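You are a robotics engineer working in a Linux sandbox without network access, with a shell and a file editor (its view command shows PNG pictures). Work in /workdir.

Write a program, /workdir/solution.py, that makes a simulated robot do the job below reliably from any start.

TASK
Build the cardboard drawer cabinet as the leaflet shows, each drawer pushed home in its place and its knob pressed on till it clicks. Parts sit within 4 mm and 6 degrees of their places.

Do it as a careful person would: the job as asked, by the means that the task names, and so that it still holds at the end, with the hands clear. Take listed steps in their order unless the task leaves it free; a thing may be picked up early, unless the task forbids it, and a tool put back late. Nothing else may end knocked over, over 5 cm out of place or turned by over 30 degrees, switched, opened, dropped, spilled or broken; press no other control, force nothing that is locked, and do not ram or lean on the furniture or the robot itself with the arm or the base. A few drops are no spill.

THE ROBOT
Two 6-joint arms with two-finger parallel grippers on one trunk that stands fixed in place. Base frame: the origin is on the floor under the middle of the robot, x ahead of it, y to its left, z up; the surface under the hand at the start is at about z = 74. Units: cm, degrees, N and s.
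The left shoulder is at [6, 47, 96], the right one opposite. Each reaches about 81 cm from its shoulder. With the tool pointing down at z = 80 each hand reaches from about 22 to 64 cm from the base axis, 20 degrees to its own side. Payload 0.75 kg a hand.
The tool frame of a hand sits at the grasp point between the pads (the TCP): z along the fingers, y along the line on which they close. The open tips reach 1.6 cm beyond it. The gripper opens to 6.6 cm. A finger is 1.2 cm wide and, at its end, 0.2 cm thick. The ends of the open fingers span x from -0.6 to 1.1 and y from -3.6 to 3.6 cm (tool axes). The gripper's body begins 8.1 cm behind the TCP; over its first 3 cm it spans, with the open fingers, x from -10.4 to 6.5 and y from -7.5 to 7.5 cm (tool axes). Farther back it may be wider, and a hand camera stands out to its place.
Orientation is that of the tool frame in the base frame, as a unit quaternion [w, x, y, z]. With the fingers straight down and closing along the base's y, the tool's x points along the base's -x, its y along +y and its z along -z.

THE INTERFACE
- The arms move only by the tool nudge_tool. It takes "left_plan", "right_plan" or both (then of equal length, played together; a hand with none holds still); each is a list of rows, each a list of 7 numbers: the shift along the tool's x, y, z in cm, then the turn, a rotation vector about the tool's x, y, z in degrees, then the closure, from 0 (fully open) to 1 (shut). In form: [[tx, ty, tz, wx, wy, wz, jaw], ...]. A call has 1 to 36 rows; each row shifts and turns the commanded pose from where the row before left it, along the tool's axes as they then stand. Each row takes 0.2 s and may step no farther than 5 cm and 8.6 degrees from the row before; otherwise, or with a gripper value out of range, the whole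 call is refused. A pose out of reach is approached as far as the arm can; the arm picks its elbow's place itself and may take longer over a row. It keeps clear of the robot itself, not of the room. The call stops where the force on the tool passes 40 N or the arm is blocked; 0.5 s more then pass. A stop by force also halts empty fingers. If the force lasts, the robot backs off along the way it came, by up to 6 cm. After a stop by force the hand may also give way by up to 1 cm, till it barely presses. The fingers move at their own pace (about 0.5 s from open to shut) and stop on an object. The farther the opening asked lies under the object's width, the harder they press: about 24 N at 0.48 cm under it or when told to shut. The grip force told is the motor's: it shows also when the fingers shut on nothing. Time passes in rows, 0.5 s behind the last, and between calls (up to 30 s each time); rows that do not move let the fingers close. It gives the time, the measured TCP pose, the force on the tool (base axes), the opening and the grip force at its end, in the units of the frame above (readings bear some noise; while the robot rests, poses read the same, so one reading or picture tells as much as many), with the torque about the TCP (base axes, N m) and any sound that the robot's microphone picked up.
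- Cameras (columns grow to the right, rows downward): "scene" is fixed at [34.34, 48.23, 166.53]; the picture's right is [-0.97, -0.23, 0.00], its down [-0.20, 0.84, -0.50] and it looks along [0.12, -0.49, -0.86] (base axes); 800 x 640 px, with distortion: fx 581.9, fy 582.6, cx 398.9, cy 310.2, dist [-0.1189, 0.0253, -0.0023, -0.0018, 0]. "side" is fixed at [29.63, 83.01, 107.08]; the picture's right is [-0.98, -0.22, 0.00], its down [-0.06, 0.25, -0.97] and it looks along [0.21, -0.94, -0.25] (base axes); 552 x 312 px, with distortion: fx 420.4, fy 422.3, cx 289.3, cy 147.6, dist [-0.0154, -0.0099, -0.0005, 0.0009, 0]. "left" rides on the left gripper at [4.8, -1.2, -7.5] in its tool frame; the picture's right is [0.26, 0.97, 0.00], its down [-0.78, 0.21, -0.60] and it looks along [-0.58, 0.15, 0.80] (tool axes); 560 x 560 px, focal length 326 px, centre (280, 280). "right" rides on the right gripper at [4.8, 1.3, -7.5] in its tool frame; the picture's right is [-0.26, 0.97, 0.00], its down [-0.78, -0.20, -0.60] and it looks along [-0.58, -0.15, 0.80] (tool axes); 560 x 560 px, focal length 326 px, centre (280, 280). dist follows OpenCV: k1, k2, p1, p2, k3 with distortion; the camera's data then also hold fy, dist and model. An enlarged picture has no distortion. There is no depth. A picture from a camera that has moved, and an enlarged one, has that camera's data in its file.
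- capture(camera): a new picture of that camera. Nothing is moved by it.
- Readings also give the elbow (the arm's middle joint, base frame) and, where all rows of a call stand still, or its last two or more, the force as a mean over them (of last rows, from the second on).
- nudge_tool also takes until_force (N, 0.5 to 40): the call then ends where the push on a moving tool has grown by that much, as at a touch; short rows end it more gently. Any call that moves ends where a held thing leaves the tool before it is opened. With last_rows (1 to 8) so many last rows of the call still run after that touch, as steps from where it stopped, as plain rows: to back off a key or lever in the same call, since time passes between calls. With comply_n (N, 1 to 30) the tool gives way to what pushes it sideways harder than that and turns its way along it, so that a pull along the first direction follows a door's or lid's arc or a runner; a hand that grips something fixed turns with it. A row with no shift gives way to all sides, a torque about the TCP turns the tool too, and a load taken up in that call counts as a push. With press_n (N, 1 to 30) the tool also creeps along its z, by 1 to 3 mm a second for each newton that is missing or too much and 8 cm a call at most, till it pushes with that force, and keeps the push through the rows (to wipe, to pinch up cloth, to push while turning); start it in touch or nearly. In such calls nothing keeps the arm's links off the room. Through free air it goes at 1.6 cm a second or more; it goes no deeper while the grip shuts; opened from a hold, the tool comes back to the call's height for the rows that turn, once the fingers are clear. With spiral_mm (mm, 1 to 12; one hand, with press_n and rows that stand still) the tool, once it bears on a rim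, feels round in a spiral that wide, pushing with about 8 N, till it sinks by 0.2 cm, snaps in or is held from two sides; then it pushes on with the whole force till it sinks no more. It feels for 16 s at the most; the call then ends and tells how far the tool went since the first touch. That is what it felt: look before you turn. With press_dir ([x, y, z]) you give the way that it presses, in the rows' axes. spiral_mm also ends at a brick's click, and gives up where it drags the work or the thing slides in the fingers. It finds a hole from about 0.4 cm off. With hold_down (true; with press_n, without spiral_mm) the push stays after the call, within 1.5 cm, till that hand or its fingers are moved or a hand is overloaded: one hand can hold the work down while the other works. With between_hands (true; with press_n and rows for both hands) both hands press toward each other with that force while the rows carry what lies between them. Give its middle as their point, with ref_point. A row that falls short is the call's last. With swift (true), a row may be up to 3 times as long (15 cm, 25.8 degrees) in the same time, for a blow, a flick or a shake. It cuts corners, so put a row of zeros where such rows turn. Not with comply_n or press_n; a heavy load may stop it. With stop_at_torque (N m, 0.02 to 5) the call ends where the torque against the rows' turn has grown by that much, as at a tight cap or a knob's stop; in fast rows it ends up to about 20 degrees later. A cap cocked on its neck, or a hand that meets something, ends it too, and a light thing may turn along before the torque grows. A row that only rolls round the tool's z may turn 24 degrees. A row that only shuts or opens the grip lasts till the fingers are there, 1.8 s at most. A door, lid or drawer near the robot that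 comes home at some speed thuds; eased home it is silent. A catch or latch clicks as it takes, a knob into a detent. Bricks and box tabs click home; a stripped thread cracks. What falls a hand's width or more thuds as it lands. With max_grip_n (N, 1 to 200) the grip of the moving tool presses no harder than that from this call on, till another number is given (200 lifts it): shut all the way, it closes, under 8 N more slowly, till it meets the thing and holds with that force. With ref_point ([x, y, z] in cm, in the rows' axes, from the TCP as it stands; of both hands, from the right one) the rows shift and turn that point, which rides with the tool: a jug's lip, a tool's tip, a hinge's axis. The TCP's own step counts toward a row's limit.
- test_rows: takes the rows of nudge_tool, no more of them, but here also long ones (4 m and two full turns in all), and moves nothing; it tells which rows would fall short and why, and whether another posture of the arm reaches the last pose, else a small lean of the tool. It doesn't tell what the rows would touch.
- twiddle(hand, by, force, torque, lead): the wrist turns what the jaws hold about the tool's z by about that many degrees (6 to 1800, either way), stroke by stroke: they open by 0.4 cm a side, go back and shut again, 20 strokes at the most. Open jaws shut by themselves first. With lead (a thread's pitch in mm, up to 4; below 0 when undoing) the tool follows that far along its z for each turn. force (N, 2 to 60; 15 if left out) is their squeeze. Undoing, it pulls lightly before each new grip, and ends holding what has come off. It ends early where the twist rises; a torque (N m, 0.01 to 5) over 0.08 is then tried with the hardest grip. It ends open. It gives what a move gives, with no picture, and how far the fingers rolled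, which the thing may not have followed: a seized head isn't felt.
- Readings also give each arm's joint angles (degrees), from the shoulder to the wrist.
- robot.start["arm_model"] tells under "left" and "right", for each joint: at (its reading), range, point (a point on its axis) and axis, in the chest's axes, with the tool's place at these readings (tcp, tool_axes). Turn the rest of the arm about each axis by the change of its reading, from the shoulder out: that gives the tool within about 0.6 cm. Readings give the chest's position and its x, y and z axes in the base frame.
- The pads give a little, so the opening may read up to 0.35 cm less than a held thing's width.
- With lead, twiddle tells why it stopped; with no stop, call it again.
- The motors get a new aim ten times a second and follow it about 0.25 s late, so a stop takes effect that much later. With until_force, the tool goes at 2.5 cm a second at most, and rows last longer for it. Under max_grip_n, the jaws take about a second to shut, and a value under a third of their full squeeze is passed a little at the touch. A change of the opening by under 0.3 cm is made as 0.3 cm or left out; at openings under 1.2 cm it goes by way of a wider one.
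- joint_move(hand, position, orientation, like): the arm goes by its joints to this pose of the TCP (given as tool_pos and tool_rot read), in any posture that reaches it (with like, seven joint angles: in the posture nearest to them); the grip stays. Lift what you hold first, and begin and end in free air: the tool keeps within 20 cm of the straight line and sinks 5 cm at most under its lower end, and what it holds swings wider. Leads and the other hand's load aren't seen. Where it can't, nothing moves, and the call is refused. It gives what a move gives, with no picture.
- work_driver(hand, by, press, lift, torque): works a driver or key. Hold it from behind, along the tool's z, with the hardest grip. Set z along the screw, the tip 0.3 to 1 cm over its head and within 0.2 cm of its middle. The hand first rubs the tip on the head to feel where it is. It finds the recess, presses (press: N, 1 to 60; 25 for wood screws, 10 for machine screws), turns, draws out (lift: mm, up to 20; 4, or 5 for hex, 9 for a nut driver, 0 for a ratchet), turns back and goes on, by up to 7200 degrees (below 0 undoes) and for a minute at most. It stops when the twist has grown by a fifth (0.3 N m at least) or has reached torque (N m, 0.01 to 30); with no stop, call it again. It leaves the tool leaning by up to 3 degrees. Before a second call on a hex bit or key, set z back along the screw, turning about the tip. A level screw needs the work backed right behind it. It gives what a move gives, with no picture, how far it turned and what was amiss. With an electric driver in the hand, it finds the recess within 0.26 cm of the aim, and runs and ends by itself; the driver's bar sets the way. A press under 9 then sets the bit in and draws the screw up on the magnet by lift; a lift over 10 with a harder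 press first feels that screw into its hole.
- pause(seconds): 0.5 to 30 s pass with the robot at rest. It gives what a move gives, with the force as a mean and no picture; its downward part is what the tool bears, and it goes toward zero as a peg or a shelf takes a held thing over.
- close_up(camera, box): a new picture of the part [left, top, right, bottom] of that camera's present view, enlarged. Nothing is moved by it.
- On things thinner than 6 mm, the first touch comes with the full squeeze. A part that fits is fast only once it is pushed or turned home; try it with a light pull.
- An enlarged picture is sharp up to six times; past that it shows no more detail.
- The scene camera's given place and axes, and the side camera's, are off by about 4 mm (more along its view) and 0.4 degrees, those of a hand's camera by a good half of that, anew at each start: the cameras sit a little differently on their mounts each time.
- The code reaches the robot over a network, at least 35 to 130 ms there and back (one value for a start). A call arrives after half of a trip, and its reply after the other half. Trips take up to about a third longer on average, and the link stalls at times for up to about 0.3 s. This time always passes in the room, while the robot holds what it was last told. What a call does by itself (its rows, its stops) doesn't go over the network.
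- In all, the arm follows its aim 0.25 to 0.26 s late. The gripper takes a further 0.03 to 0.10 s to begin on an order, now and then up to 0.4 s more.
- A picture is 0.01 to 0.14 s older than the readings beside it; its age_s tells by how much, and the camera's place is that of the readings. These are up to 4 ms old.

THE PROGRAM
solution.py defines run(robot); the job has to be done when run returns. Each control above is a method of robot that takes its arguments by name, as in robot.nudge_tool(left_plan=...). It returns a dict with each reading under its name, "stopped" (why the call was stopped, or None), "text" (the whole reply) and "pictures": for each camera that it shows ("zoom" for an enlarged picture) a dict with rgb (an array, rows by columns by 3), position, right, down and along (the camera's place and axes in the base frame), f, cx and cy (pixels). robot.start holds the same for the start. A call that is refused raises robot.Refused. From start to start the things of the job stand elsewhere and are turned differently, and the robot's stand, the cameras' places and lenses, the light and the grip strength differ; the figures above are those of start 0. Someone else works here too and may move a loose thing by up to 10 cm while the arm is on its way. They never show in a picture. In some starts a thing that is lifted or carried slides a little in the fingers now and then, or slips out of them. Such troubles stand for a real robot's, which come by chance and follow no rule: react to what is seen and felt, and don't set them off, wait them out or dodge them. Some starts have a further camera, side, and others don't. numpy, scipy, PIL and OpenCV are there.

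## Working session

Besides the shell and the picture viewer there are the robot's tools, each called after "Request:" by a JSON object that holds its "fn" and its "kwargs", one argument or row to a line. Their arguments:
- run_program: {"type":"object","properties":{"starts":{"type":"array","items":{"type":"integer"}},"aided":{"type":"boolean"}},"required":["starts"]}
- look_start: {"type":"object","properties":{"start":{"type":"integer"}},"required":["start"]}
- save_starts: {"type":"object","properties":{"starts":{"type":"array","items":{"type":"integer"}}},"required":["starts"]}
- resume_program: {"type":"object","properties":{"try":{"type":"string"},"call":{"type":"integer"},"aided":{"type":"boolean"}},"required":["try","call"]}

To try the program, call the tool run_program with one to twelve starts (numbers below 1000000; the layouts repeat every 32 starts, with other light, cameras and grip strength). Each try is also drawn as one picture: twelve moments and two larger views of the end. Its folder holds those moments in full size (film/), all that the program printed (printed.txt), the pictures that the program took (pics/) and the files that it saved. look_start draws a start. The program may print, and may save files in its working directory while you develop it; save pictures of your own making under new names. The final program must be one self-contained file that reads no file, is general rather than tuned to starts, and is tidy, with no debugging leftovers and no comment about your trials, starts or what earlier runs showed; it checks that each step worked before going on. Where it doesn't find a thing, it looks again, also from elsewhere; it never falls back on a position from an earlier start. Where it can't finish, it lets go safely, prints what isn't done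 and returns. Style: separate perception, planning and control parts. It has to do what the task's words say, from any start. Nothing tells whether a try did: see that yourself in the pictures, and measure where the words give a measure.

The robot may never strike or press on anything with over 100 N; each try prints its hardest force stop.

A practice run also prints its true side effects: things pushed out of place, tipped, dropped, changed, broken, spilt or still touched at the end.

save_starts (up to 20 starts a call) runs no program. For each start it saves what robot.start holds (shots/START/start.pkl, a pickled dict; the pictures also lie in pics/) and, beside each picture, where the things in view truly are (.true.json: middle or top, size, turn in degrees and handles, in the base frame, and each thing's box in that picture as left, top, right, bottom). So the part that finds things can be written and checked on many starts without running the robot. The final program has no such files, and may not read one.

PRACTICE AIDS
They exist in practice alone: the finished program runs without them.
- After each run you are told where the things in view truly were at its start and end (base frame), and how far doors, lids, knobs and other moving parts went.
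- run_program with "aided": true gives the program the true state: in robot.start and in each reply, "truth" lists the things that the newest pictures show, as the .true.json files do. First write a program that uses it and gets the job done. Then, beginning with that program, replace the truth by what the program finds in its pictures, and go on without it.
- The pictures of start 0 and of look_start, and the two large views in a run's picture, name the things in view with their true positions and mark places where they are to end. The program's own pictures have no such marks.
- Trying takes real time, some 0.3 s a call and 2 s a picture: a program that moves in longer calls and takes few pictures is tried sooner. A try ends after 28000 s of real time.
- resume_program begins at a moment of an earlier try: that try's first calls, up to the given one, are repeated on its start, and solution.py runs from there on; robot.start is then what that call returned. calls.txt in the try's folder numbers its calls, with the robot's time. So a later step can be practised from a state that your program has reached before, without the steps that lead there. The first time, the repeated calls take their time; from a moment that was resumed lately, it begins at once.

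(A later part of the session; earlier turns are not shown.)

```bash
cd /workdir && cat src/e_search.py src/e1_search.py
```

```text
from d_belief import *  # dev

# =============================================================================
# Perception, part 3: the bare table
# =============================================================================


def is_teal(tones):
    return (tones[..., 1] < -0.13) & (tones[..., 1] > -0.58) & (np.abs(tones[..., 2]) < 0.2)


class Table:
    """A map of where the table's top is known to be bare."""

    CELL, CORNER, SIZE = 0.5, np.array([10.0, -80.0]), (140, 300)

    def __init__(self):
        self.cells = np.moveaxis(np.indices(self.SIZE), 0, -1) * self.CELL + self.CORNER
        self.bare = np.zeros(self.SIZE, bool)
        self.right = -60.0

    def take(self, views):
        """Marks what the views show of the table's own colour."""
        for view in views:
            points = apply(inverse(view.pose), np.pad(self.cells, ((0, 0), (0, 0), (0, 1)), constant_values=TABLE_TOP))
            pixels = view.project(points).astype(np.float32)
            seen = is_teal(cv2.remap(view.level(0), pixels, None, cv2.INTER_LINEAR)) & view.inside(pixels) & (points[..., 2] > 5)
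            self.bare |= ndimage.binary_opening(seen, iterations=2)
        self.right = min(self.right, self.cells[0, self.bare.sum(0) > 20, 1].min(initial=0))

    def clip(self, area):
        """The part of an area that lies over the table, as far as that has been seen."""
        xs, ys = self.cells[self.bare.sum(1) > 20, 0, 0], self.cells[0, self.bare.sum(0) > 8, 1]
        return np.clip(area, (xs[0] - 1, ys[0] - 1), (xs[-1] + 1, ys[-1] + 1)) if len(xs) and len(ys) else area

    def uncover(self, shape, T):
        """Takes the table to be bare under a part that rests on it, and in the shade along its sides."""
        under = self.footprint(shape, T)
        self.bare |= ndimage.binary_dilation(under, iterations=5) & ndimage.binary_closing(self.bare | under, iterations=4)

    def index(self, points):
        return tuple(np.clip(np.rint((points[..., :2] - self.CORNER) / self.CELL).astype(int), 0, np.array(self.SIZE) - 1).T)

    def is_bare(self, points):
        return self.bare[self.index(points)]

    def footprint(self, shape, T):
        mask = np.zeros(self.SIZE, np.uint8)
        cv2.fillConvexPoly(mask, cv2.convexHull(np.column_stack(self.index(apply(T, shape.vertices))[::-1]).astype(np.int32)), 1)
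        return mask > 0

    def room_at(self, obstacles):
        """For each cell how far it is from anything but bare table."""
        free = self.bare.copy()
        for shape, T in obstacles:
            free &= ~self.footprint(shape, T)
        return ndimage.distance_transform_edt(free) * self.CELL

    def free_spots(self, room, radius):
        """A few spots within reach that are well apart, the roomiest first."""
        good = (room > radius) & (self.cells[..., 0] < 62) & (np.abs(self.cells[..., 1]) < 55)
        spots = []
        for spot in self.cells[good][np.argsort(-room[good], kind="stable")]:
            if all(np.linalg.norm(spot - other) > 6 for other in spots):
                spots.append(spot)
        return spots[:14]


GOOD_SUPPORT, GOOD_COLOUR, FEWEST_POINTS = 0.3, 0.3, 20


def colour_miss(seen, paints):
    """How deep in shade a paint would be to look as bright as the seen tone, and by how many spreads its hue then differs."""
    shade = np.log(paints.mean(-1) / np.maximum(np.exp(seen[..., 0]) - 12, 4))
    wanted = shaded(paints, shade)[..., 1:]
    scatter = 0.05 + 0.04 * shade.clip(0, 1) + 0.07 * np.linalg.norm(wanted, axis=-1)
    return shade, np.linalg.norm(seen[..., 1:] - wanted, axis=-1) / scatter, scatter


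def likeness(seen, paints):
    """From 0 to 1, how well tones agree with paints in any light or shade. Deep shade between brown parts makes any of them browner."""
    shade, miss, _ = colour_miss(seen, paints)
    browned = (shade > 1.2) & (paints[..., 0] > 1.2 * paints[..., 2]) & (seen[..., 1:] > tone(paints)[..., 1:]).all(-1)
    bell = np.exp(-0.5 * ((miss / 1.8) ** 2 + (np.minimum(shade + 0.45, 0) / 0.25) ** 2 + (np.maximum(shade - 1.9, 0) / 0.4) ** 2))
    return np.maximum(bell, 0.6 * browned)


def in_the_way(shape, T, bodies):
    """Those of the bodies (camera axes) that may show in front of, behind or beside the shape."""
    def cone(shape, T):
        middle = apply(T, shape.middle)
        return unit(middle), math.asin(shape.radius / np.linalg.norm(middle)) if shape.radius < np.linalg.norm(middle) else math.pi

    axis, width = cone(shape, T)
    cones = [cone(*body) for body in bodies]
    return [body for body, (other, angle) in zip(bodies, cones) if math.acos(np.clip(axis @ other, -1, 1)) < width + angle + 0.03]


def colour_agreement(view, shape, T, blockers):
    """How well the picture has the shape's paints where the shape would show; the worst paint counts."""
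    corners = view.project(apply(T, shape.vertices))
    low, high = corners.min(0).clip(0, view.size - 1), corners.max(0).clip(0, view.size - 1)
    pixels = np.stack(np.meshgrid(*np.linspace(low, high, 32).T), axis=-1).reshape(-1, 2)
    rays, back = view.rays(pixels), inverse(T)
    reach, plane = shape.cast(back[:3, 3], rays @ back[:3, :3].T)
    shows = np.flatnonzero(np.isfinite(reach) & shape.plain[plane])
    shows = shows[~hidden(rays[shows] * reach[shows, None], blockers)]
    if len(shows) < 8:
        return 0.5
    paints = shape.paints[plane[shows]]
    agreement = likeness(view.level(0)[tuple(pixels[shows].astype(int).T[::-1])], paints)
    _, group, sizes = np.unique(paints[:, 1], return_inverse=True, return_counts=True)
    return float(1 - ((sizes - np.bincount(group, agreement)) / np.maximum(sizes, 25)).max())
from e_search import *  # dev

# =============================================================================
# Perception, part 4: searching the table for a part in several views at once
# =============================================================================


def sphere_points(count):
    k = np.arange(count) + 0.5
    z, around = 1 - 2 * k / count, k * math.pi * (3 - math.sqrt(5))
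    return np.column_stack([np.sqrt(1 - z**2) * np.cos(around), np.sqrt(1 - z**2) * np.sin(around), z])


SIGHT_LINES, SKETCH_POINTS, SKETCH_DISTANCE = sphere_points(160).astype(np.float32), 90, 60.0


@functools.cache
class Sketches:
    """For each sight line, points spread over the faces and over the edges that show of a shape.
    Every third of the face points lies just outside of the outline instead."""

    def __init__(self, shape):
        self.shape, self.rng = shape, np.random.default_rng(0)
        eyes = [frame(shape.middle + SKETCH_DISTANCE * line, -line, np.cross(line, (0.3, 0.5, 0.8))) for line in SIGHT_LINES]
        self.points, self.planes, areas = map(np.array, zip(*map(self.faces, eyes)))
        self.edges = np.array([self.outline(eye) for eye in eyes], np.float32)
        self.weights = areas / areas.mean()
        self.paints, self.paint_of = np.unique(shape.paints, axis=0, return_inverse=True)

    def spread_over(self, items):
        return self.rng.permutation(items[np.linspace(0, len(items) - 1, SKETCH_POINTS).astype(int)])

    def faces(self, eye):
        corners, rim = apply(inverse(eye), self.shape.vertices), min(0.4 * self.shape.radius, 1.0) / SKETCH_DISTANCE
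        low, high = (corners[:, :2] / corners[:, 2:]).min(0) - rim, (corners[:, :2] / corners[:, 2:]).max(0) + rim
        grid = (np.indices((26, 26)).reshape(2, -1).T + self.rng.uniform(size=(26 * 26, 2))) / 26
        rays = np.pad(low + grid * (high - low), ((0, 0), (0, 1)), constant_values=1) @ eye[:3, :3].T
        reach, plane = self.shape.cast(eye[:3, 3], rays)
        hits, misses = np.flatnonzero(np.isfinite(reach)), np.flatnonzero(np.isinf(reach))
        gaps, nearest = cKDTree(rays[hits]).query(rays[misses])
        reach[misses], plane[misses] = reach[hits[nearest]], plane[hits[nearest]]
        chosen = self.spread_over(hits)
        chosen[2::3] = self.rng.choice(misses[gaps < 1.3 * rim], SKETCH_POINTS // 3)
        return np.float32(eye[:3, 3] + rays[chosen] * reach[chosen, None]), plane[chosen], np.prod(high - low) * len(hits)

    def outline(self, eye):
        ends = self.shape.ends[showing_edges(self.shape, eye[:3, 3])]
        runs = ends[:, 1] - ends[:, 0]
        lengths = np.linalg.norm(np.cross(runs, eye[:3, 2]), axis=1)
        edge = np.sort(self.rng.choice(len(ends), 500, p=lengths / lengths.sum()))
        points = ends[edge, 0] + self.rng.uniform(0.05, 0.95, (500, 1)) * runs[edge]
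        chosen = self.spread_over(np.flatnonzero(self.shape.cast(eye[:3, 3], points - eye[:3, 3], 0.02)[0] >= 1))
        return np.concatenate([points[chosen], points[chosen] + 0.1 * unit(runs[edge[chosen]])])


def paint_density(seen, paints, lit):
    """How likely tones are for paints on faces that look up (lit = 1) or aside (lit = 0)."""
    def bell(x, middle, width):
        return np.exp(-0.5 * ((x - middle) / width) ** 2) / (2.5 * width)

    shade, miss, scatter = colour_miss(seen, paints)
    brightness = 0.7 * lit * bell(shade, 0.03, 0.14) + (1 - 0.7 * lit) * bell(shade, 1.0, 0.55)
    return brightness * np.exp(-0.5 * miss**2) / (2 * math.pi * scatter**2)


def edge_maps(tones):
    """For eight directions, how much more of an edge runs that way near each pixel than is usual around there."""
    dx, dy = (cv2.Sobel(tones, cv2.CV_32F, *order, scale=1 / 8) for order in ((1, 0), (0, 1)))
    across = [np.linalg.norm(math.cos(a) * dy - math.sin(a) * dx, axis=2) for a in np.arange(8) * math.pi / 8]
    clean = [np.maximum(across[k] - 1.3 * across[(k + 4) % 8], 0) ** 2 for k in range(8)]
    near = [cv2.GaussianBlur(cv2.dilate(c / (c + 0.035**2), np.ones((3, 3))), (0, 0), 1.0) for c in clean]
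    return np.array([m - 0.6 * cv2.GaussianBlur(m, (0, 0), 8) - 0.15 for m in near])


class Evidence:
    """A view at half size that tells how much better a shape would explain its pixels than what is known so far."""

    def __init__(self, view, bodies):
        self.view, self.tones, self.ratios = view, view.level(1), {}
        self.edges, self.bare = edge_maps(self.tones), is_teal(self.tones)
        cells = np.clip((self.tones - np.float32([2.5, -1.6, -1.6])) / 0.08, 0, 39).astype(int)
        counts = np.zeros((40, 40, 40))
        np.add.at(counts, tuple(cells.reshape(-1, 3).T), 1 / (cells[..., 0].size * 0.08**3))
        self.background = ndimage.gaussian_filter(counts, (1.5, 0.6, 0.6))[tuple(np.moveaxis(cells, -1, 0))] + 0.3
        self.depth = np.full(self.tones.shape[:2], 1e4, np.float32)
        self.explain(view.arms + bodies)

    def explain(self, bodies):
        """Takes in things (base frame) that are known to be there."""
        back, (rows, columns) = inverse(self.view.pose), self.depth.shape
        pixels = np.moveaxis(np.indices(self.depth[::2, ::2].shape)[::-1], 0, -1) * 4.0
        paints, normals, depth = (a.repeat(2, 0).repeat(2, 1)[:rows, :columns] for a in render(self.view, pixels, [(shape, back @ T) for shape, T in bodies]))
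        front = depth < self.depth
        self.background[front] += np.nan_to_num(paint_density(self.tones[front], paints[front], normals[front][:, 2] > 0.7))
        self.edges[:, ndimage.binary_dilation(front, iterations=2)] *= 0.4
        self.depth, self.ratios = np.minimum(self.depth, depth), {}

    def ratio(self, paint, lit):
        if (paint, lit) not in self.ratios:
            odds = paint_density(self.tones, np.float32(paint), lit) / self.background
            self.ratios[paint, lit] = np.log(np.where(self.bare, 0.1, 0.6) + 0.8 * np.minimum(odds, 50)).astype(np.float32)
        return self.ratios[paint, lit]

    def cells(self, points, poses):
        """Row, column and visibility of each pose's points, and their pixels."""
        points = points @ poses[:, :3, :3].transpose(0, 2, 1) + poses[:, None, :3, 3]
        pixels = self.view.project(points)
        u, v = np.moveaxis((pixels.clip(0, self.view.size - 2) / 2 + 0.5).astype(int), -1, 0)
        return v, u, self.view.inside(pixels) & (points[..., 2] > 2) & (points[..., 2] < self.depth[v, u] + 0.5), pixels

    def score(self, shape, poses, count):
        """The evidence for each pose of the shape from so many of its face points (with all of them, from its edges too), and the share that shows."""
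        sketches, seen = Sketches(shape), (inverse(self.view.pose) @ poses).astype(np.float32)
        line = np.argmax((inverse(seen)[:, :3, 3] - np.float32(shape.middle)) @ SIGHT_LINES.T, axis=1)
        planes = sketches.planes[line, :count]
        maps = np.array([[self.ratio(tuple(paint), lit) for lit in (0, 1)] for paint in sketches.paints])
        lit = np.take_along_axis(poses[:, 2, :3] @ shape.planes[:, :3].T > 0.7, planes, axis=1)
        v, u, shows, _ = self.cells(sketches.points[line, :count], seen)
        ratios = maps[sketches.paint_of[planes], lit.astype(int), v, u] * shows
        ratios[:, 2::3] = -1.5 * np.maximum(ratios[:, 2::3], 0)
        score = 1.5 * ratios.mean(1)
        if count == SKETCH_POINTS:
            v, u, shows, pixels = self.cells(sketches.edges[line], seen)
            runs = pixels[:, count:] - pixels[:, :count]
            way = np.rint(np.arctan2(runs[..., 1], runs[..., 0]) * 8 / math.pi).astype(int) % 8
            score += 6 * (self.edges[way, v[:, :count], u[:, :count]] * shows[:, :count]).mean(1)
        return score * np.sqrt(sketches.weights[line]), shows.mean(1)


@dataclass
class Find:
    """A thing as several views agree on it; margin is by how much it beats its look-alikes."""

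    model: Model
    pose: np.ndarray
    covariance: np.ndarray
    merit: float = -math.inf
    good: bool = False
    margin: float = math.inf


def has_room(model, T, bodies):
    """Whether the model lies above the table and clear of the bodies."""
    points, middle = apply(T, model.points), apply(T, model.shape.middle)
    if points[:, 2].min() < TABLE_TOP - 1.5:
        return False
    for shape, other in bodies:
        if np.linalg.norm(apply(other, shape.middle) - middle) < shape.radius + model.shape.radius:
            local = apply(inverse(other), (points + middle) / 2)
            if np.mean(np.all((local > shape.low - 0.3) & (local < shape.high + 0.3), axis=1)) > 0.35:
                return False
    return True


class Search:
    def __init__(self, views, bodies):
        self.views, self.bodies = views, list(bodies)
        self.evidence = [Evidence(view, self.bodies) for view in views]

    def explain(self, shape, T):
        self.bodies.append((shape, T))
        for evidence in self.evidence:
            evidence.explain([(shape, T)])

    def score(self, shape, poses, count=SKETCH_POINTS):
        batches = [np.sum([evidence.score(shape, poses[i : i + 4000], count) for evidence in self.evidence], axis=0) for i in range(0, len(poses), 4000)]
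        score, shown = np.concatenate(batches, axis=1)
        return score / np.maximum(shown, 1) ** 0.7 - 3 * np.maximum(0.4 - shown, 0)

    def may_hold(self, points):
        """Which points show in some view, and in none with the bare table behind them."""
        cells = [(evidence, *evidence.cells(points, inverse(evidence.view.pose)[None])[:3]) for evidence in self.evidence]
        return np.any([shows for *_, shows in cells], axis=0)[0] & ~np.any([shows & evidence.bare[v, u] for evidence, v, u, shows in cells], axis=0)[0]

    def guesses(self, shape, rest, low, high, count):
        """Distinct poses of the shape, resting that way between the corners low and high, that look likely."""
        rng = np.random.default_rng(0)
        pitch = float(np.clip(shape.radius / 4, 0.5, 2.0))
        spots = np.mgrid[low[0] : high[0] : pitch, low[1] : high[1] : pitch].reshape(2, -1).T
        yaws = np.arange(0, 360, 90 if shape.radius < 2 else 20 if shape.radius < 8 else 10)

        def poses(states):
            T = np.repeat(np.eye(4)[None], len(states), axis=0)
            T[:, :3, :3], T[:, :3, 3] = about(2, states[:, 3] * DEG), states[:, :3]
            return T @ rest

        def ranked(states, points):
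            return states[np.argsort(-self.score(shape, poses(states), points))]

        def distinct(states, count):
            chosen = []
            while len(chosen) < count and len(states):
                chosen.append(states[0])
                gaps = states - states[0]
                turned = np.abs((gaps[:, 3] + 180) % 360 - 180) * DEG * 0.4 * max(shape.radius - 1.6, 0)
                states = states[np.hypot(gaps[:, 0], gaps[:, 1]) + turned > 2 * pitch]
            return np.array(chosen)

        spots = np.pad(spots, ((0, 0), (0, 1)), constant_values=(TABLE_TOP + TRAY_TOP) / 2)
        spots = spots[self.may_hold(spots + apply(rest, shape.middle))]
        if len(spots) == 0:
            return np.zeros((0, 4, 4))
        states = np.column_stack([np.repeat(spots, len(yaws), axis=0), np.tile(yaws, len(spots))])
        states = ranked(ranked(states, 24)[:3000], 75)
        for scale, seeds in ((1.0, 40), (0.5, 20), (0.25, 2 * count)):
            states = distinct(states, max(seeds, count))
            tries = states[:, None] + scale * rng.normal(size=(len(states), 80, 4)) * [0.5 * pitch, 0.5 * pitch, 0.2, 8] * (np.arange(80) > 0)[:, None]
            tries[..., 2] = tries[..., 2].clip(TABLE_TOP, TRAY_TOP)
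            states = ranked(tries.reshape(-1, 4), SKETCH_POINTS)
        return poses(distinct(states, count))

    def verify(self, model, T):
        """Fits the model in view after view, the closest first."""
        def closeness(view):
            seen = apply(inverse(view.pose) @ T, shape.vertices)
            return np.mean(view.inside(view.project(seen)) & (seen[:, 2] > 2)) * view.f / max(seen[:, 2].mean(), 1)

        shape, fits, colours = model.shape, [], []
        covariance = resting_doubt(model, T, 0.6, 6, 0.25, min(40 / shape.radius, 6))
        for view in sorted((view for view in self.views if closeness(view) > 1), key=closeness, reverse=True)[:4]:
            back = inverse(view.pose)
            blockers = in_the_way(shape, back @ T, [(other, back @ at) for other, at in self.bodies + view.arms])
            noise = carried(spread(0.3, 0.7), pose(-shape.middle))
            fit = fit_shape(view, shape, back @ T, covariance + noise, blockers)
            if fit.count >= FEWEST_POINTS:
                fits.append(fit)
                colours.append(colour_agreement(view, shape, fit.pose, blockers))
                if fit.support > GOOD_SUPPORT:
                    information, pull = fit.evidence(back @ T, noise)
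                    covariance = np.linalg.inv(np.linalg.inv(covariance) + information)
                    T = moved(T, covariance @ pull)
                elif len(fits) == 1 and fit.support < GOOD_SUPPORT - 0.08:
                    break
        if not fits:
            return Find(model, T, covariance)
        support, colour = np.average([[fit.support for fit in fits], colours], axis=1, weights=[fit.count for fit in fits])
        merit = sum(fit.merit for fit in fits) + 0.5 * shape.radius * self.score(shape, T[None])[0]
        return Find(model, T, covariance, merit, support > 0.4 and colour > GOOD_COLOUR and merit > 5.5 and has_room(model, T, self.bodies))

    def find(self, model, low, high):
        """The best find between the corners, or None."""
        guesses = np.concatenate([self.guesses(model.shape, rest, low, high, 5) for rest in model.rests])
        if len(guesses) == 0:
            return None
        finds = [self.verify(model, T) for T in guesses[np.argsort(-self.score(model.shape, guesses))[:10]]]
        best = max((find for find in finds if find.good), key=lambda find: find.merit, default=None)
        if best is None or not model.lookalikes:
            return best
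        rivals = sorted([best, *(self.verify(model, best.pose @ move) for move in model.lookalikes)], key=lambda find: -find.merit)
        return replace(rivals[0], margin=rivals[0].merit - rivals[1].merit)

    def find_all(self, models, low, high):
        """Yields as many of the models as can be found, the clearest first; each one found helps to find the rest."""
        models = list(models)
        while finds := [find for model in dict.fromkeys(models) if (find := self.find(model, low, high))]:
            finds.sort(key=lambda find: -find.merit / find.model.shape.radius)
            for find in finds:
                if find is finds[0] or (find.merit > 5 * find.model.shape.radius and has_room(find.model, find.pose, self.bodies)):
                    models.remove(find.model)
                    self.explain(find.model.shape, find.pose)
                    yield find
```

```bash
cd /workdir && cat src/k2_fitting.py
```

```text
from k_skills import *  # dev

# =============================================================================
# Control, part 5: fitting the parts into the cabinet
# =============================================================================

# How far (x, y, z, degrees) a part can be from its place and yet be seated. A drawer may still have to be pushed home.
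SEATED = {BACK: (0.36, 1.0, 0.36, 6.5), WALL: (0.36, 0.65, 0.36, 4.5), DECK: (0.4, 0.45, 0.33, 4.0), ROOF: (0.8, 1.3, 0.28, 4.0)}
SEATED |= {kind: (0.4, 5.4, 0.38, 4.5) for kind in DRAWERS.values()}
HOLDING_FORCE, PRESSING_FORCES = 14.0, (3, 5, 7, 9, 11, 13, 15)
FEELING_SPOTS = [0.07 * math.sqrt(n) * rotation(Y * n * 137.5 * DEG) @ X for n in range(12)]
MOST_RACKING, HOME = 0.9, 0.27


class Insertion:
    """A held part on its way into its place. Points are shifts from that place, in its host's axes."""

    def __init__(self, thing, place, host, stroke, cameras):
        self.thing, self.place, self.host, self.stroke, self.cameras = thing, place, host, stroke, cameras
        self.hand, self.landmarks, self.spots = stroke.hand, None, itertools.cycle(FEELING_SPOTS)
        self.look, self.gate, self.release = np.array(stroke.entry[1:])
        self.way = np.rint(unit(self.release - self.gate))
        ahead = apply(stroke.part, thing.kind.points) @ self.way
        self.front = thing.kind.points[ahead > ahead.max() - 0.5].mean(0)

    @property
    def direction(self):
        return self.host.pose[:3, :3] @ self.way

    @property
    def gauge(self):
        """What counts when aiming: where the part's leading end is across the way."""
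        return gauge(apply(self.thing.local, self.front), np.clip(0.7 * self.thing.shape.radius, 1.5, 6), self.direction @ self.hand.pose[:3, :3])

    def tool_at(self, point):
        return self.host.pose @ pose(point) @ self.stroke.part @ inverse(self.thing.local)

    def miss(self, point):
        """The shift that would bring the part's leading end to the point."""
        return point + apply(self.stroke.part - inverse(self.host.pose) @ self.thing.pose, self.front)

    def across(self, shift):
        return shift - (shift @ self.way) * self.way

    def short_of(self, point):
        """How far the part, or one end of it, is still short of the point."""
        points = self.thing.kind.points
        return np.max((apply(pose(point) @ self.stroke.part, points) - apply(inverse(self.host.pose) @ self.thing.pose, points)) @ self.way)


class Skills(Handling):
    def look_at_work(self, cameras, *things):
        """New views of the things, with the cabinet's frame measured in them."""
        world = self.world
        views = self.eyes.shots(cameras, things)
        found = [self.eyes.measure(views, world.plinth, shifting_leeway(world.plinth))]
        found += [self.eyes.measure(views, part, leeway_of(part)) for part in world.frame()]
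        if found[0] is False and not any(found):
            world.plinth.misses += 1
            raise Setback("the cabinet is not where it was")
        return views

    def has_given_way(self, landmarks):
        return np.linalg.norm(self.world.landmarks() - landmarks, axis=1).max() > 0.55

    def compare(self, hand, host, cameras, slide=0.04, swing=0.5):
        """Measures the held part and what it goes onto in the same pictures."""
        hand.load.loosen(grip_doubt(hand.load, slide, swing, 0.4 * swing))
        views = self.look_at_work(cameras, hand.load, host)
        if host.kind in DRAWERS.values():
            self.eyes.measure(views, host, leeway_of(host))
        if not self.measure_load(hand, views):
            self.study_load(hand)

    def post_watcher(self, stroke, thing, T):
        """Brings the other hand to where it sees a part at T, at the stroke's end; returns the cameras to work with."""
        watcher = self.planner.other(stroke.hand)
        angles = self.planner.watching(watcher, stroke, thing, T)
        if angles is not None and (np.abs(angles - watcher.angles).max() < DEG or self.motion.try_to_go(watcher, angles, FULL_OPENING)):
            return [watcher.side, stroke.hand.side]
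        self.motion.park(watcher)
        return [stroke.hand.side, *self.eyes.fixed]

    def line_up(self, thing, place, stroke):
        """Brings the part before its place, on a stroke for the way that it really lies in the fingers."""
        hand, world, host = stroke.hand, self.world, self.world.host_of(place)
        for _ in range(3):
            self.motion.go(hand, stroke.angles[0])
            cameras = self.post_watcher(stroke, thing, host.pose @ pose(stroke.entry[2]) @ stroke.part)
            thing.certain = thing.certain if thing.kind is ROOF else thing.kind in (WALL, BACK, KNOB)
            self.compare(hand, host, cameras + self.eyes.fixed, 0.1, 1.2)
            thing.certain = True
            held = replace(hand.grasp, pose=inverse(thing.local))
            strokes = list(itertools.islice(fittings(hand, place, host.pose, world.obstacles([thing]), world.table, [held]), 12))
            if not strokes:
                break
            stroke = min(strokes, key=lambda stroke: stroke.cost + 3 * np.abs(stroke.angles[0] - hand.angles).max())
            distance, angle = gap_between(hand.pose, hand.arm.kinematics.tool(stroke.angles[0]))
            if distance < 2.5 and angle < 12:
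                return Insertion(thing, place, host, stroke, cameras)
        raise Setback(f"the {thing.kind.name} does not go in as it is held")

    def aim(self, insertion, point, within=0.07):
        """Brings the part to a point in free air, and looks again as long as that takes more than a small correction."""
        hand = insertion.hand
        for _ in range(3):
            self.compare(hand, insertion.host, insertion.cameras)
            T, front = insertion.tool_at(point()), apply(insertion.thing.local, insertion.front)
            astray = np.linalg.norm(np.cross(apply(T, front) - apply(hand.pose, front), insertion.direction))
            self.motion.reach(hand, T, within, insertion.gauge)
            if astray < 4 * within:
                break
        insertion.landmarks = self.world.landmarks()

    def advance(self, insertion, point):
        """Moves the part, sideways first, on to a point, touching as it may, and measures where it has got to."""
        sideways = insertion.across(insertion.miss(point))
        first = [insertion.tool_at(point - 0.8 * (insertion.miss(point) - sideways))] if np.linalg.norm(sideways) > 0.15 else []
        self.motion.glide(insertion.hand, *first, insertion.tool_at(point), pace=0.12, free=False)
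        self.world.jostle([insertion.host])
        self.compare(insertion.hand, insertion.host, insertion.cameras + ["scene"], 0.12, 2.0)

    def work_in(self, insertion, point, slack=0.3, tries=3):
        """Advances the part to a point. Where it is caught, it is eased back toward its way and a little beyond.
        Returns whether it got there without shoving the cabinet."""
        ease = np.zeros(3)
        for n in range(tries):
            self.advance(insertion, point + ease + 0.2 * n * insertion.way)
            if self.has_given_way(insertion.landmarks):
                break
            if insertion.miss(point) @ insertion.way < slack:
                return True
            ease = np.clip(ease + 0.6 * insertion.across(insertion.miss(point)), -0.35, 0.35)
        return False

    def lean_of_back(self):
        """How far the back's top edge stands off its line."""
        back = self.world.part_at("back")
        corners = apply(back.local, back.shape.vertices)
        return Y * (corners[corners[:, 2] > UPPER_FLOOR, 1].mean() - BACK_LINE)

    def lower(self, insertion):
        """Sets a wall or the back into its slot. Once well between the rails, it sinks home by itself when let go."""
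        gate, release = insertion.gate, insertion.release
        self.aim(insertion, lambda: gate)
        if not self.work_in(insertion, gate - 1.05 * Z, 0.35):
            return False
        self.work_in(insertion, release - 0.12 * Z, 0.4, 2)
        return insertion.short_of(release) < gate[2] - 0.7

    def cover(self, insertion):
        """Sets the deck or the roof on the walls. The roof first catches the back's top edge and then sets it upright."""
        gate, release, is_roof = insertion.gate, insertion.release, insertion.thing.kind is ROOF
        self.aim(insertion, lambda: gate + is_roof * self.lean_of_back())
        if not self.work_in(insertion, gate - 0.95 * Z + is_roof * self.lean_of_back()):
            return False
        self.work_in(insertion, release - 0.12 * Z, 0.3, 2)
        return insertion.short_of(release) < 0.45

    def slide(self, insertion):
        """Guides a drawer between its rails, a little above the floor, and sets it down part of the way in."""
        gate, release = insertion.gate, insertion.release
        self.aim(insertion, lambda: gate)
        self.aim(insertion, lambda: gate + (0, 1.0, -0.1))
        if not all(self.work_in(insertion, gate + (0, depth, -0.15)) for depth in (2.0, 2.9, 4.2)):
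            return False
        self.advance(insertion, release + 0.15 * Z)
        return insertion.short_of(release) < 1.2

    def press(self, insertion):
        """Puts a knob on its peg and, with the cabinet held down, presses it till it snaps home."""
        hand, link = insertion.hand, insertion.hand.arm.link
        snaps = link.snaps
        if not any(self.offer(insertion, next(insertion.spots)) or link.snaps > snaps for _ in range(4)):
            return False
        if link.snaps == snaps:
            with self.holding_down(insertion), self.motion.pushing(hand, apply(insertion.thing.local, insertion.front)) as push:
                for force in PRESSING_FORCES:
                    if not push(force * insertion.direction) or link.snaps > snaps:
                        break
            insertion.cameras = self.post_watcher(insertion.stroke, insertion.thing, insertion.thing.pose) if link.snaps == snaps else [hand.side]
        return link.snaps > snaps

    def offer(self, insertion, spot):
        """Creeps up to the peg with a knob, off the line by the spot; returns whether the knob went on.
        The steps are short because the waist lags behind the other joints."""
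        hand, start = insertion.hand, insertion.gate + spot - 0.3 * Y
        self.aim(insertion, lambda: start, 0.05)
        for depth in (-1.2, -1.05, -0.93, -0.83):
            self.motion.glide(hand, insertion.tool_at(spot + depth * Y), pace=0.1)
        self.motion.reach(hand, insertion.tool_at(spot - 0.83 * Y), 0.05, insertion.gauge)
        for depth in (-0.74, -0.65, -0.54):
            self.motion.glide(hand, insertion.tool_at(spot + depth * Y), pace=0.1, free=False)
        self.advance(insertion, -0.36 * Y - insertion.across(insertion.miss(np.zeros(3))))
        centred = np.linalg.norm(insertion.across(insertion.miss(np.zeros(3)))) < 0.13
        if insertion.short_of(insertion.release) < PEG_LENGTH - (0.05 if centred else 0.13):
            return True
        self.motion.glide(hand, insertion.tool_at(start), pace=0.12, free=False)
        return False

    @contextlib.contextmanager
    def holding_down(self, insertion):
        """Lets the other hand's shut fingers press on the front of the roof."""
        hand, roof = self.planner.other(insertion.hand), self.world.part_at("roof")
        stroke = self.planner.holding(hand, roof, insertion.stroke, insertion.thing.middle)
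        if stroke is None or not self.motion.try_to_go(hand, stroke.angles[0], 0.0):
            raise Setback("the cabinet cannot be held down")
        self.look_at_work([hand.side], roof)
        T = roof.pose @ stroke.grasp.pose
        self.motion.glide(hand, lifted(T, 1.0 * Z))
        self.motion.glide(hand, lifted(T, -0.3 * Z), pace=0.1, free=False)
        try:
            with self.motion.pushing(hand, FINGERTIP) as push:
                if not all(push(-share * HOLDING_FORCE * Z) for share in (0.4, 1.0)):
                    raise Setback("the hand does not stay on the roof")
                yield
        finally:
            self.motion.glide(hand, lifted(hand.pose, 1.5 * Z), hand.arm.kinematics.tool(stroke.angles[0]), free=False)

    def withdraw(self, insertion):
        """Takes the part straight back out."""
        hand, inside = insertion.hand, (insertion.release - insertion.gate) @ insertion.way - insertion.short_of(insertion.release)
        self.motion.glide(hand, lifted(hand.pose, -(max(inside, 0) + 0.5) * insertion.direction), pace=0.15, free=False)

    def leave(self, insertion):
        insertion.thing.detach(insertion.host, np.zeros((6, 6)))
        self.let_go(insertion.hand)
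        self.back_off(insertion.hand)

    def fit(self, thing, place, stroke):
        insertion = self.line_up(thing, place, stroke)
        hand, look, gate = insertion.hand, insertion.look, insertion.gate
        insert = {WALL: self.lower, BACK: self.lower, DECK: self.cover, ROOF: self.cover, KNOB: self.press}.get(thing.kind, self.slide)
        for _ in range(3):
            self.motion.glide(hand, insertion.tool_at(look), insertion.tool_at((look + gate) / 2))
            try:
                if insert(insertion):
                    break
            except Setback:
                self.withdraw(insertion)
                raise
            self.withdraw(insertion)
            if self.world.racking() > MOST_RACKING:
                raise Setback(f"the {thing.kind.name} racks the cabinet")
        else:
            thing.certain = thing.kind not in (DECK, ROOF)
            raise Setback(f"the {thing.kind.name} does not go in")
        self.leave(insertion)
        self.inspect(thing, place, insertion.stroke.part, insertion.cameras)

    def inspect(self, thing, place, T, cameras):
        """Measures a part that was let go in the cabinet. It counts as built if it lies at T, or is a drawer on its way there."""
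        world, host, middle = self.world, self.world.host_of(place), pose(thing.shape.middle)
        thing.place = None
        world.jostle([host])
        thing.reset(host, shift(y=((thing.local - T) @ middle)[1, 3]) @ T, carried(spread(0.12, 1.5), inverse(middle)))
        leeway = carried(spread(0.6, 7), inverse(middle))
        found = self.eyes.measure(self.look_at_work(cameras + self.eyes.fixed, thing, host), thing, leeway)
        off = np.abs([*((thing.local - T) @ middle)[:3, 3], gap_between(T, thing.local)[1]])
        if thing.kind in SEATED and not (found and np.all(off < SEATED[thing.kind])):
            thing.detach(None, leeway / 9)
            thing.misses = 0 if found else 1
            raise Setback(f"the {place.name} does not sit in its place")
        thing.place, thing.firm = place, thing.kind in (WALL, KNOB)
        if thing.firm:
            thing.reset(host, T, np.zeros((6, 6)))
        world.rebuild()

    def push_home(self, drawer):
        """Pushes a drawer on its knob, or with a fingertip on either side of its peg, till it is home and no farther."""
        world, place, host, short = self.world, drawer.place, drawer.parent, max(-offset_of(drawer)[1], 0.6)
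        pushing = replace(place, entries=[[(0, -short - 3.5, 1.0), (0, -short - 2, 0), (0, -short - 1, 0), (0, 0, 0)]])
        grasps = KNOB_PUSHES if world.firm_on(drawer) else PUSHES
        self.clear_way(drawer, pushing, grasps)
        options = [next(fittings(hand, pushing, host.pose, world.obstacles([drawer, *world.firm_on(drawer)]), world.table, grasps), None) for hand in world.hands.values()]
        stroke = min(filter(None, options), key=lambda stroke: stroke.cost + np.abs(stroke.angles[0] - stroke.hand.angles).max(), default=None)
        if stroke is None:
            raise Setback(f"no hand can push the {place.name} home")
        hand = stroke.hand

        def tool_at(point):
            return host.pose @ pose(point) @ place.pose @ stroke.grasp.pose

        def still_out():
            if not self.eyes.measure(self.look_at_work(cameras, drawer, host), drawer, leeway_of(drawer)):
                raise Setback(f"the {place.name} is not to be seen")
            return protrusion(drawer)

        self.motion.go(hand, stroke.angles[0], stroke.grasp.opening)
        cameras = self.post_watcher(stroke, drawer, drawer.pose)
        for point in pushing.entries[0][1:3]:
            still_out()
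            self.motion.reach(hand, tool_at(point), 0.12)
        T, landmarks, left = tool_at(-0.55 * Y), world.landmarks(), math.inf
        for _ in range(5):
            self.motion.glide(hand, T, pace=0.12, free=False)
            touched = (inverse(host.pose) @ hand.pose @ inverse(stroke.grasp.pose) - place.pose)[1, 3]
            drawer.local = shift(y=max(min(touched, 0) - offset_of(drawer)[1], 0)) @ drawer.local
            world.jostle([drawer])
            left, before = still_out(), left
            if left < 0.15 or before - 0.04 < left < HOME or self.has_given_way(landmarks):
                break
            T = lifted(hand.pose, (left - 0.03) * host.pose[:3, 1])
        self.back_off(hand)
        self.inspect(drawer, place, place.pose, cameras)

    def straighten(self, roof):
        """Takes the roof by its handle and shifts it to its place, which also sets the back upright."""
        world, place = self.world, roof.place
        self.empty_hands()
        handles = [grasp for grasp in ROOF.grasps if grasp.pose[2, 3] > 2]
        options = [next(picks(hand, ROOF, roof.pose, world.obstacles([roof]), world.table, handles), None) for hand in world.hands.values()]
        stroke = min(filter(None, options), key=lambda stroke: stroke.cost, default=None)
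        if stroke is None:
            raise Setback("no hand can take the roof's handle")
        hand, grasp = stroke.hand, stroke.grasp
        self.motion.go(hand, stroke.angles[0], grasp.opening)
        cameras = self.post_watcher(stroke, roof, roof.pose)
        for distance in (2.5, 0.0):
            self.look_at_work(cameras, roof)
            self.motion.reach(hand, roof.pose @ grasp.pose @ shift(z=-distance), 0.12)
        self.close_on(hand, roof, grasp)
        roof.place = None
        insertion = Insertion(roof, place, world.plinth, replace(stroke, part=place.pose, entry=place.entries[0]), cameras)
        self.compare(hand, world.plinth, cameras, 0.1, 1.2)
        ease = 0.12 * Z
        for _ in range(4):
            self.advance(insertion, insertion.release + ease)
            miss = insertion.across(insertion.miss(insertion.release))
            if np.linalg.norm(miss) < 0.16:
                break
            ease = np.clip(ease + 0.8 * miss, -0.9, 0.9)
        self.motion.relax(hand)
        self.leave(insertion)
        self.inspect(roof, place, place.pose, cameras)

    def look_over(self):
        """Measures the frame and the drawers once more, from afar and from the front."""
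        world, plinth = self.world, self.world.plinth
        drawers = [thing for thing in world.built() if thing.kind in DRAWERS.values()]
        unseen = world.frame() + drawers
        self.scout.clear_view()
        world.jostle(drawers)
        for hand in world.hands.values():
            toward = heading(-plinth.pose[:3, 1]) + (-50 if hand.side == "left" else 50)
            angles = self.planner.viewpoint(hand, apply(plinth.pose, (0, -3, 8)), 28, (toward - 15, toward, toward + 15), (30, 40, 50))
            cameras = [hand.side] if angles is not None and self.motion.try_to_go(hand, angles) else []
            views = self.look_at_work(cameras + self.eyes.fixed, plinth, *world.frame())
            found = {thing: self.eyes.measure(views, thing, 2 * leeway_of(thing)) for thing in world.frame() + drawers}
            unseen = [thing for thing in unseen if found[thing] is False]
            self.motion.park(hand)
        if unseen:
            raise Setback(f"the {unseen[0].place.name} is not in its place")
```

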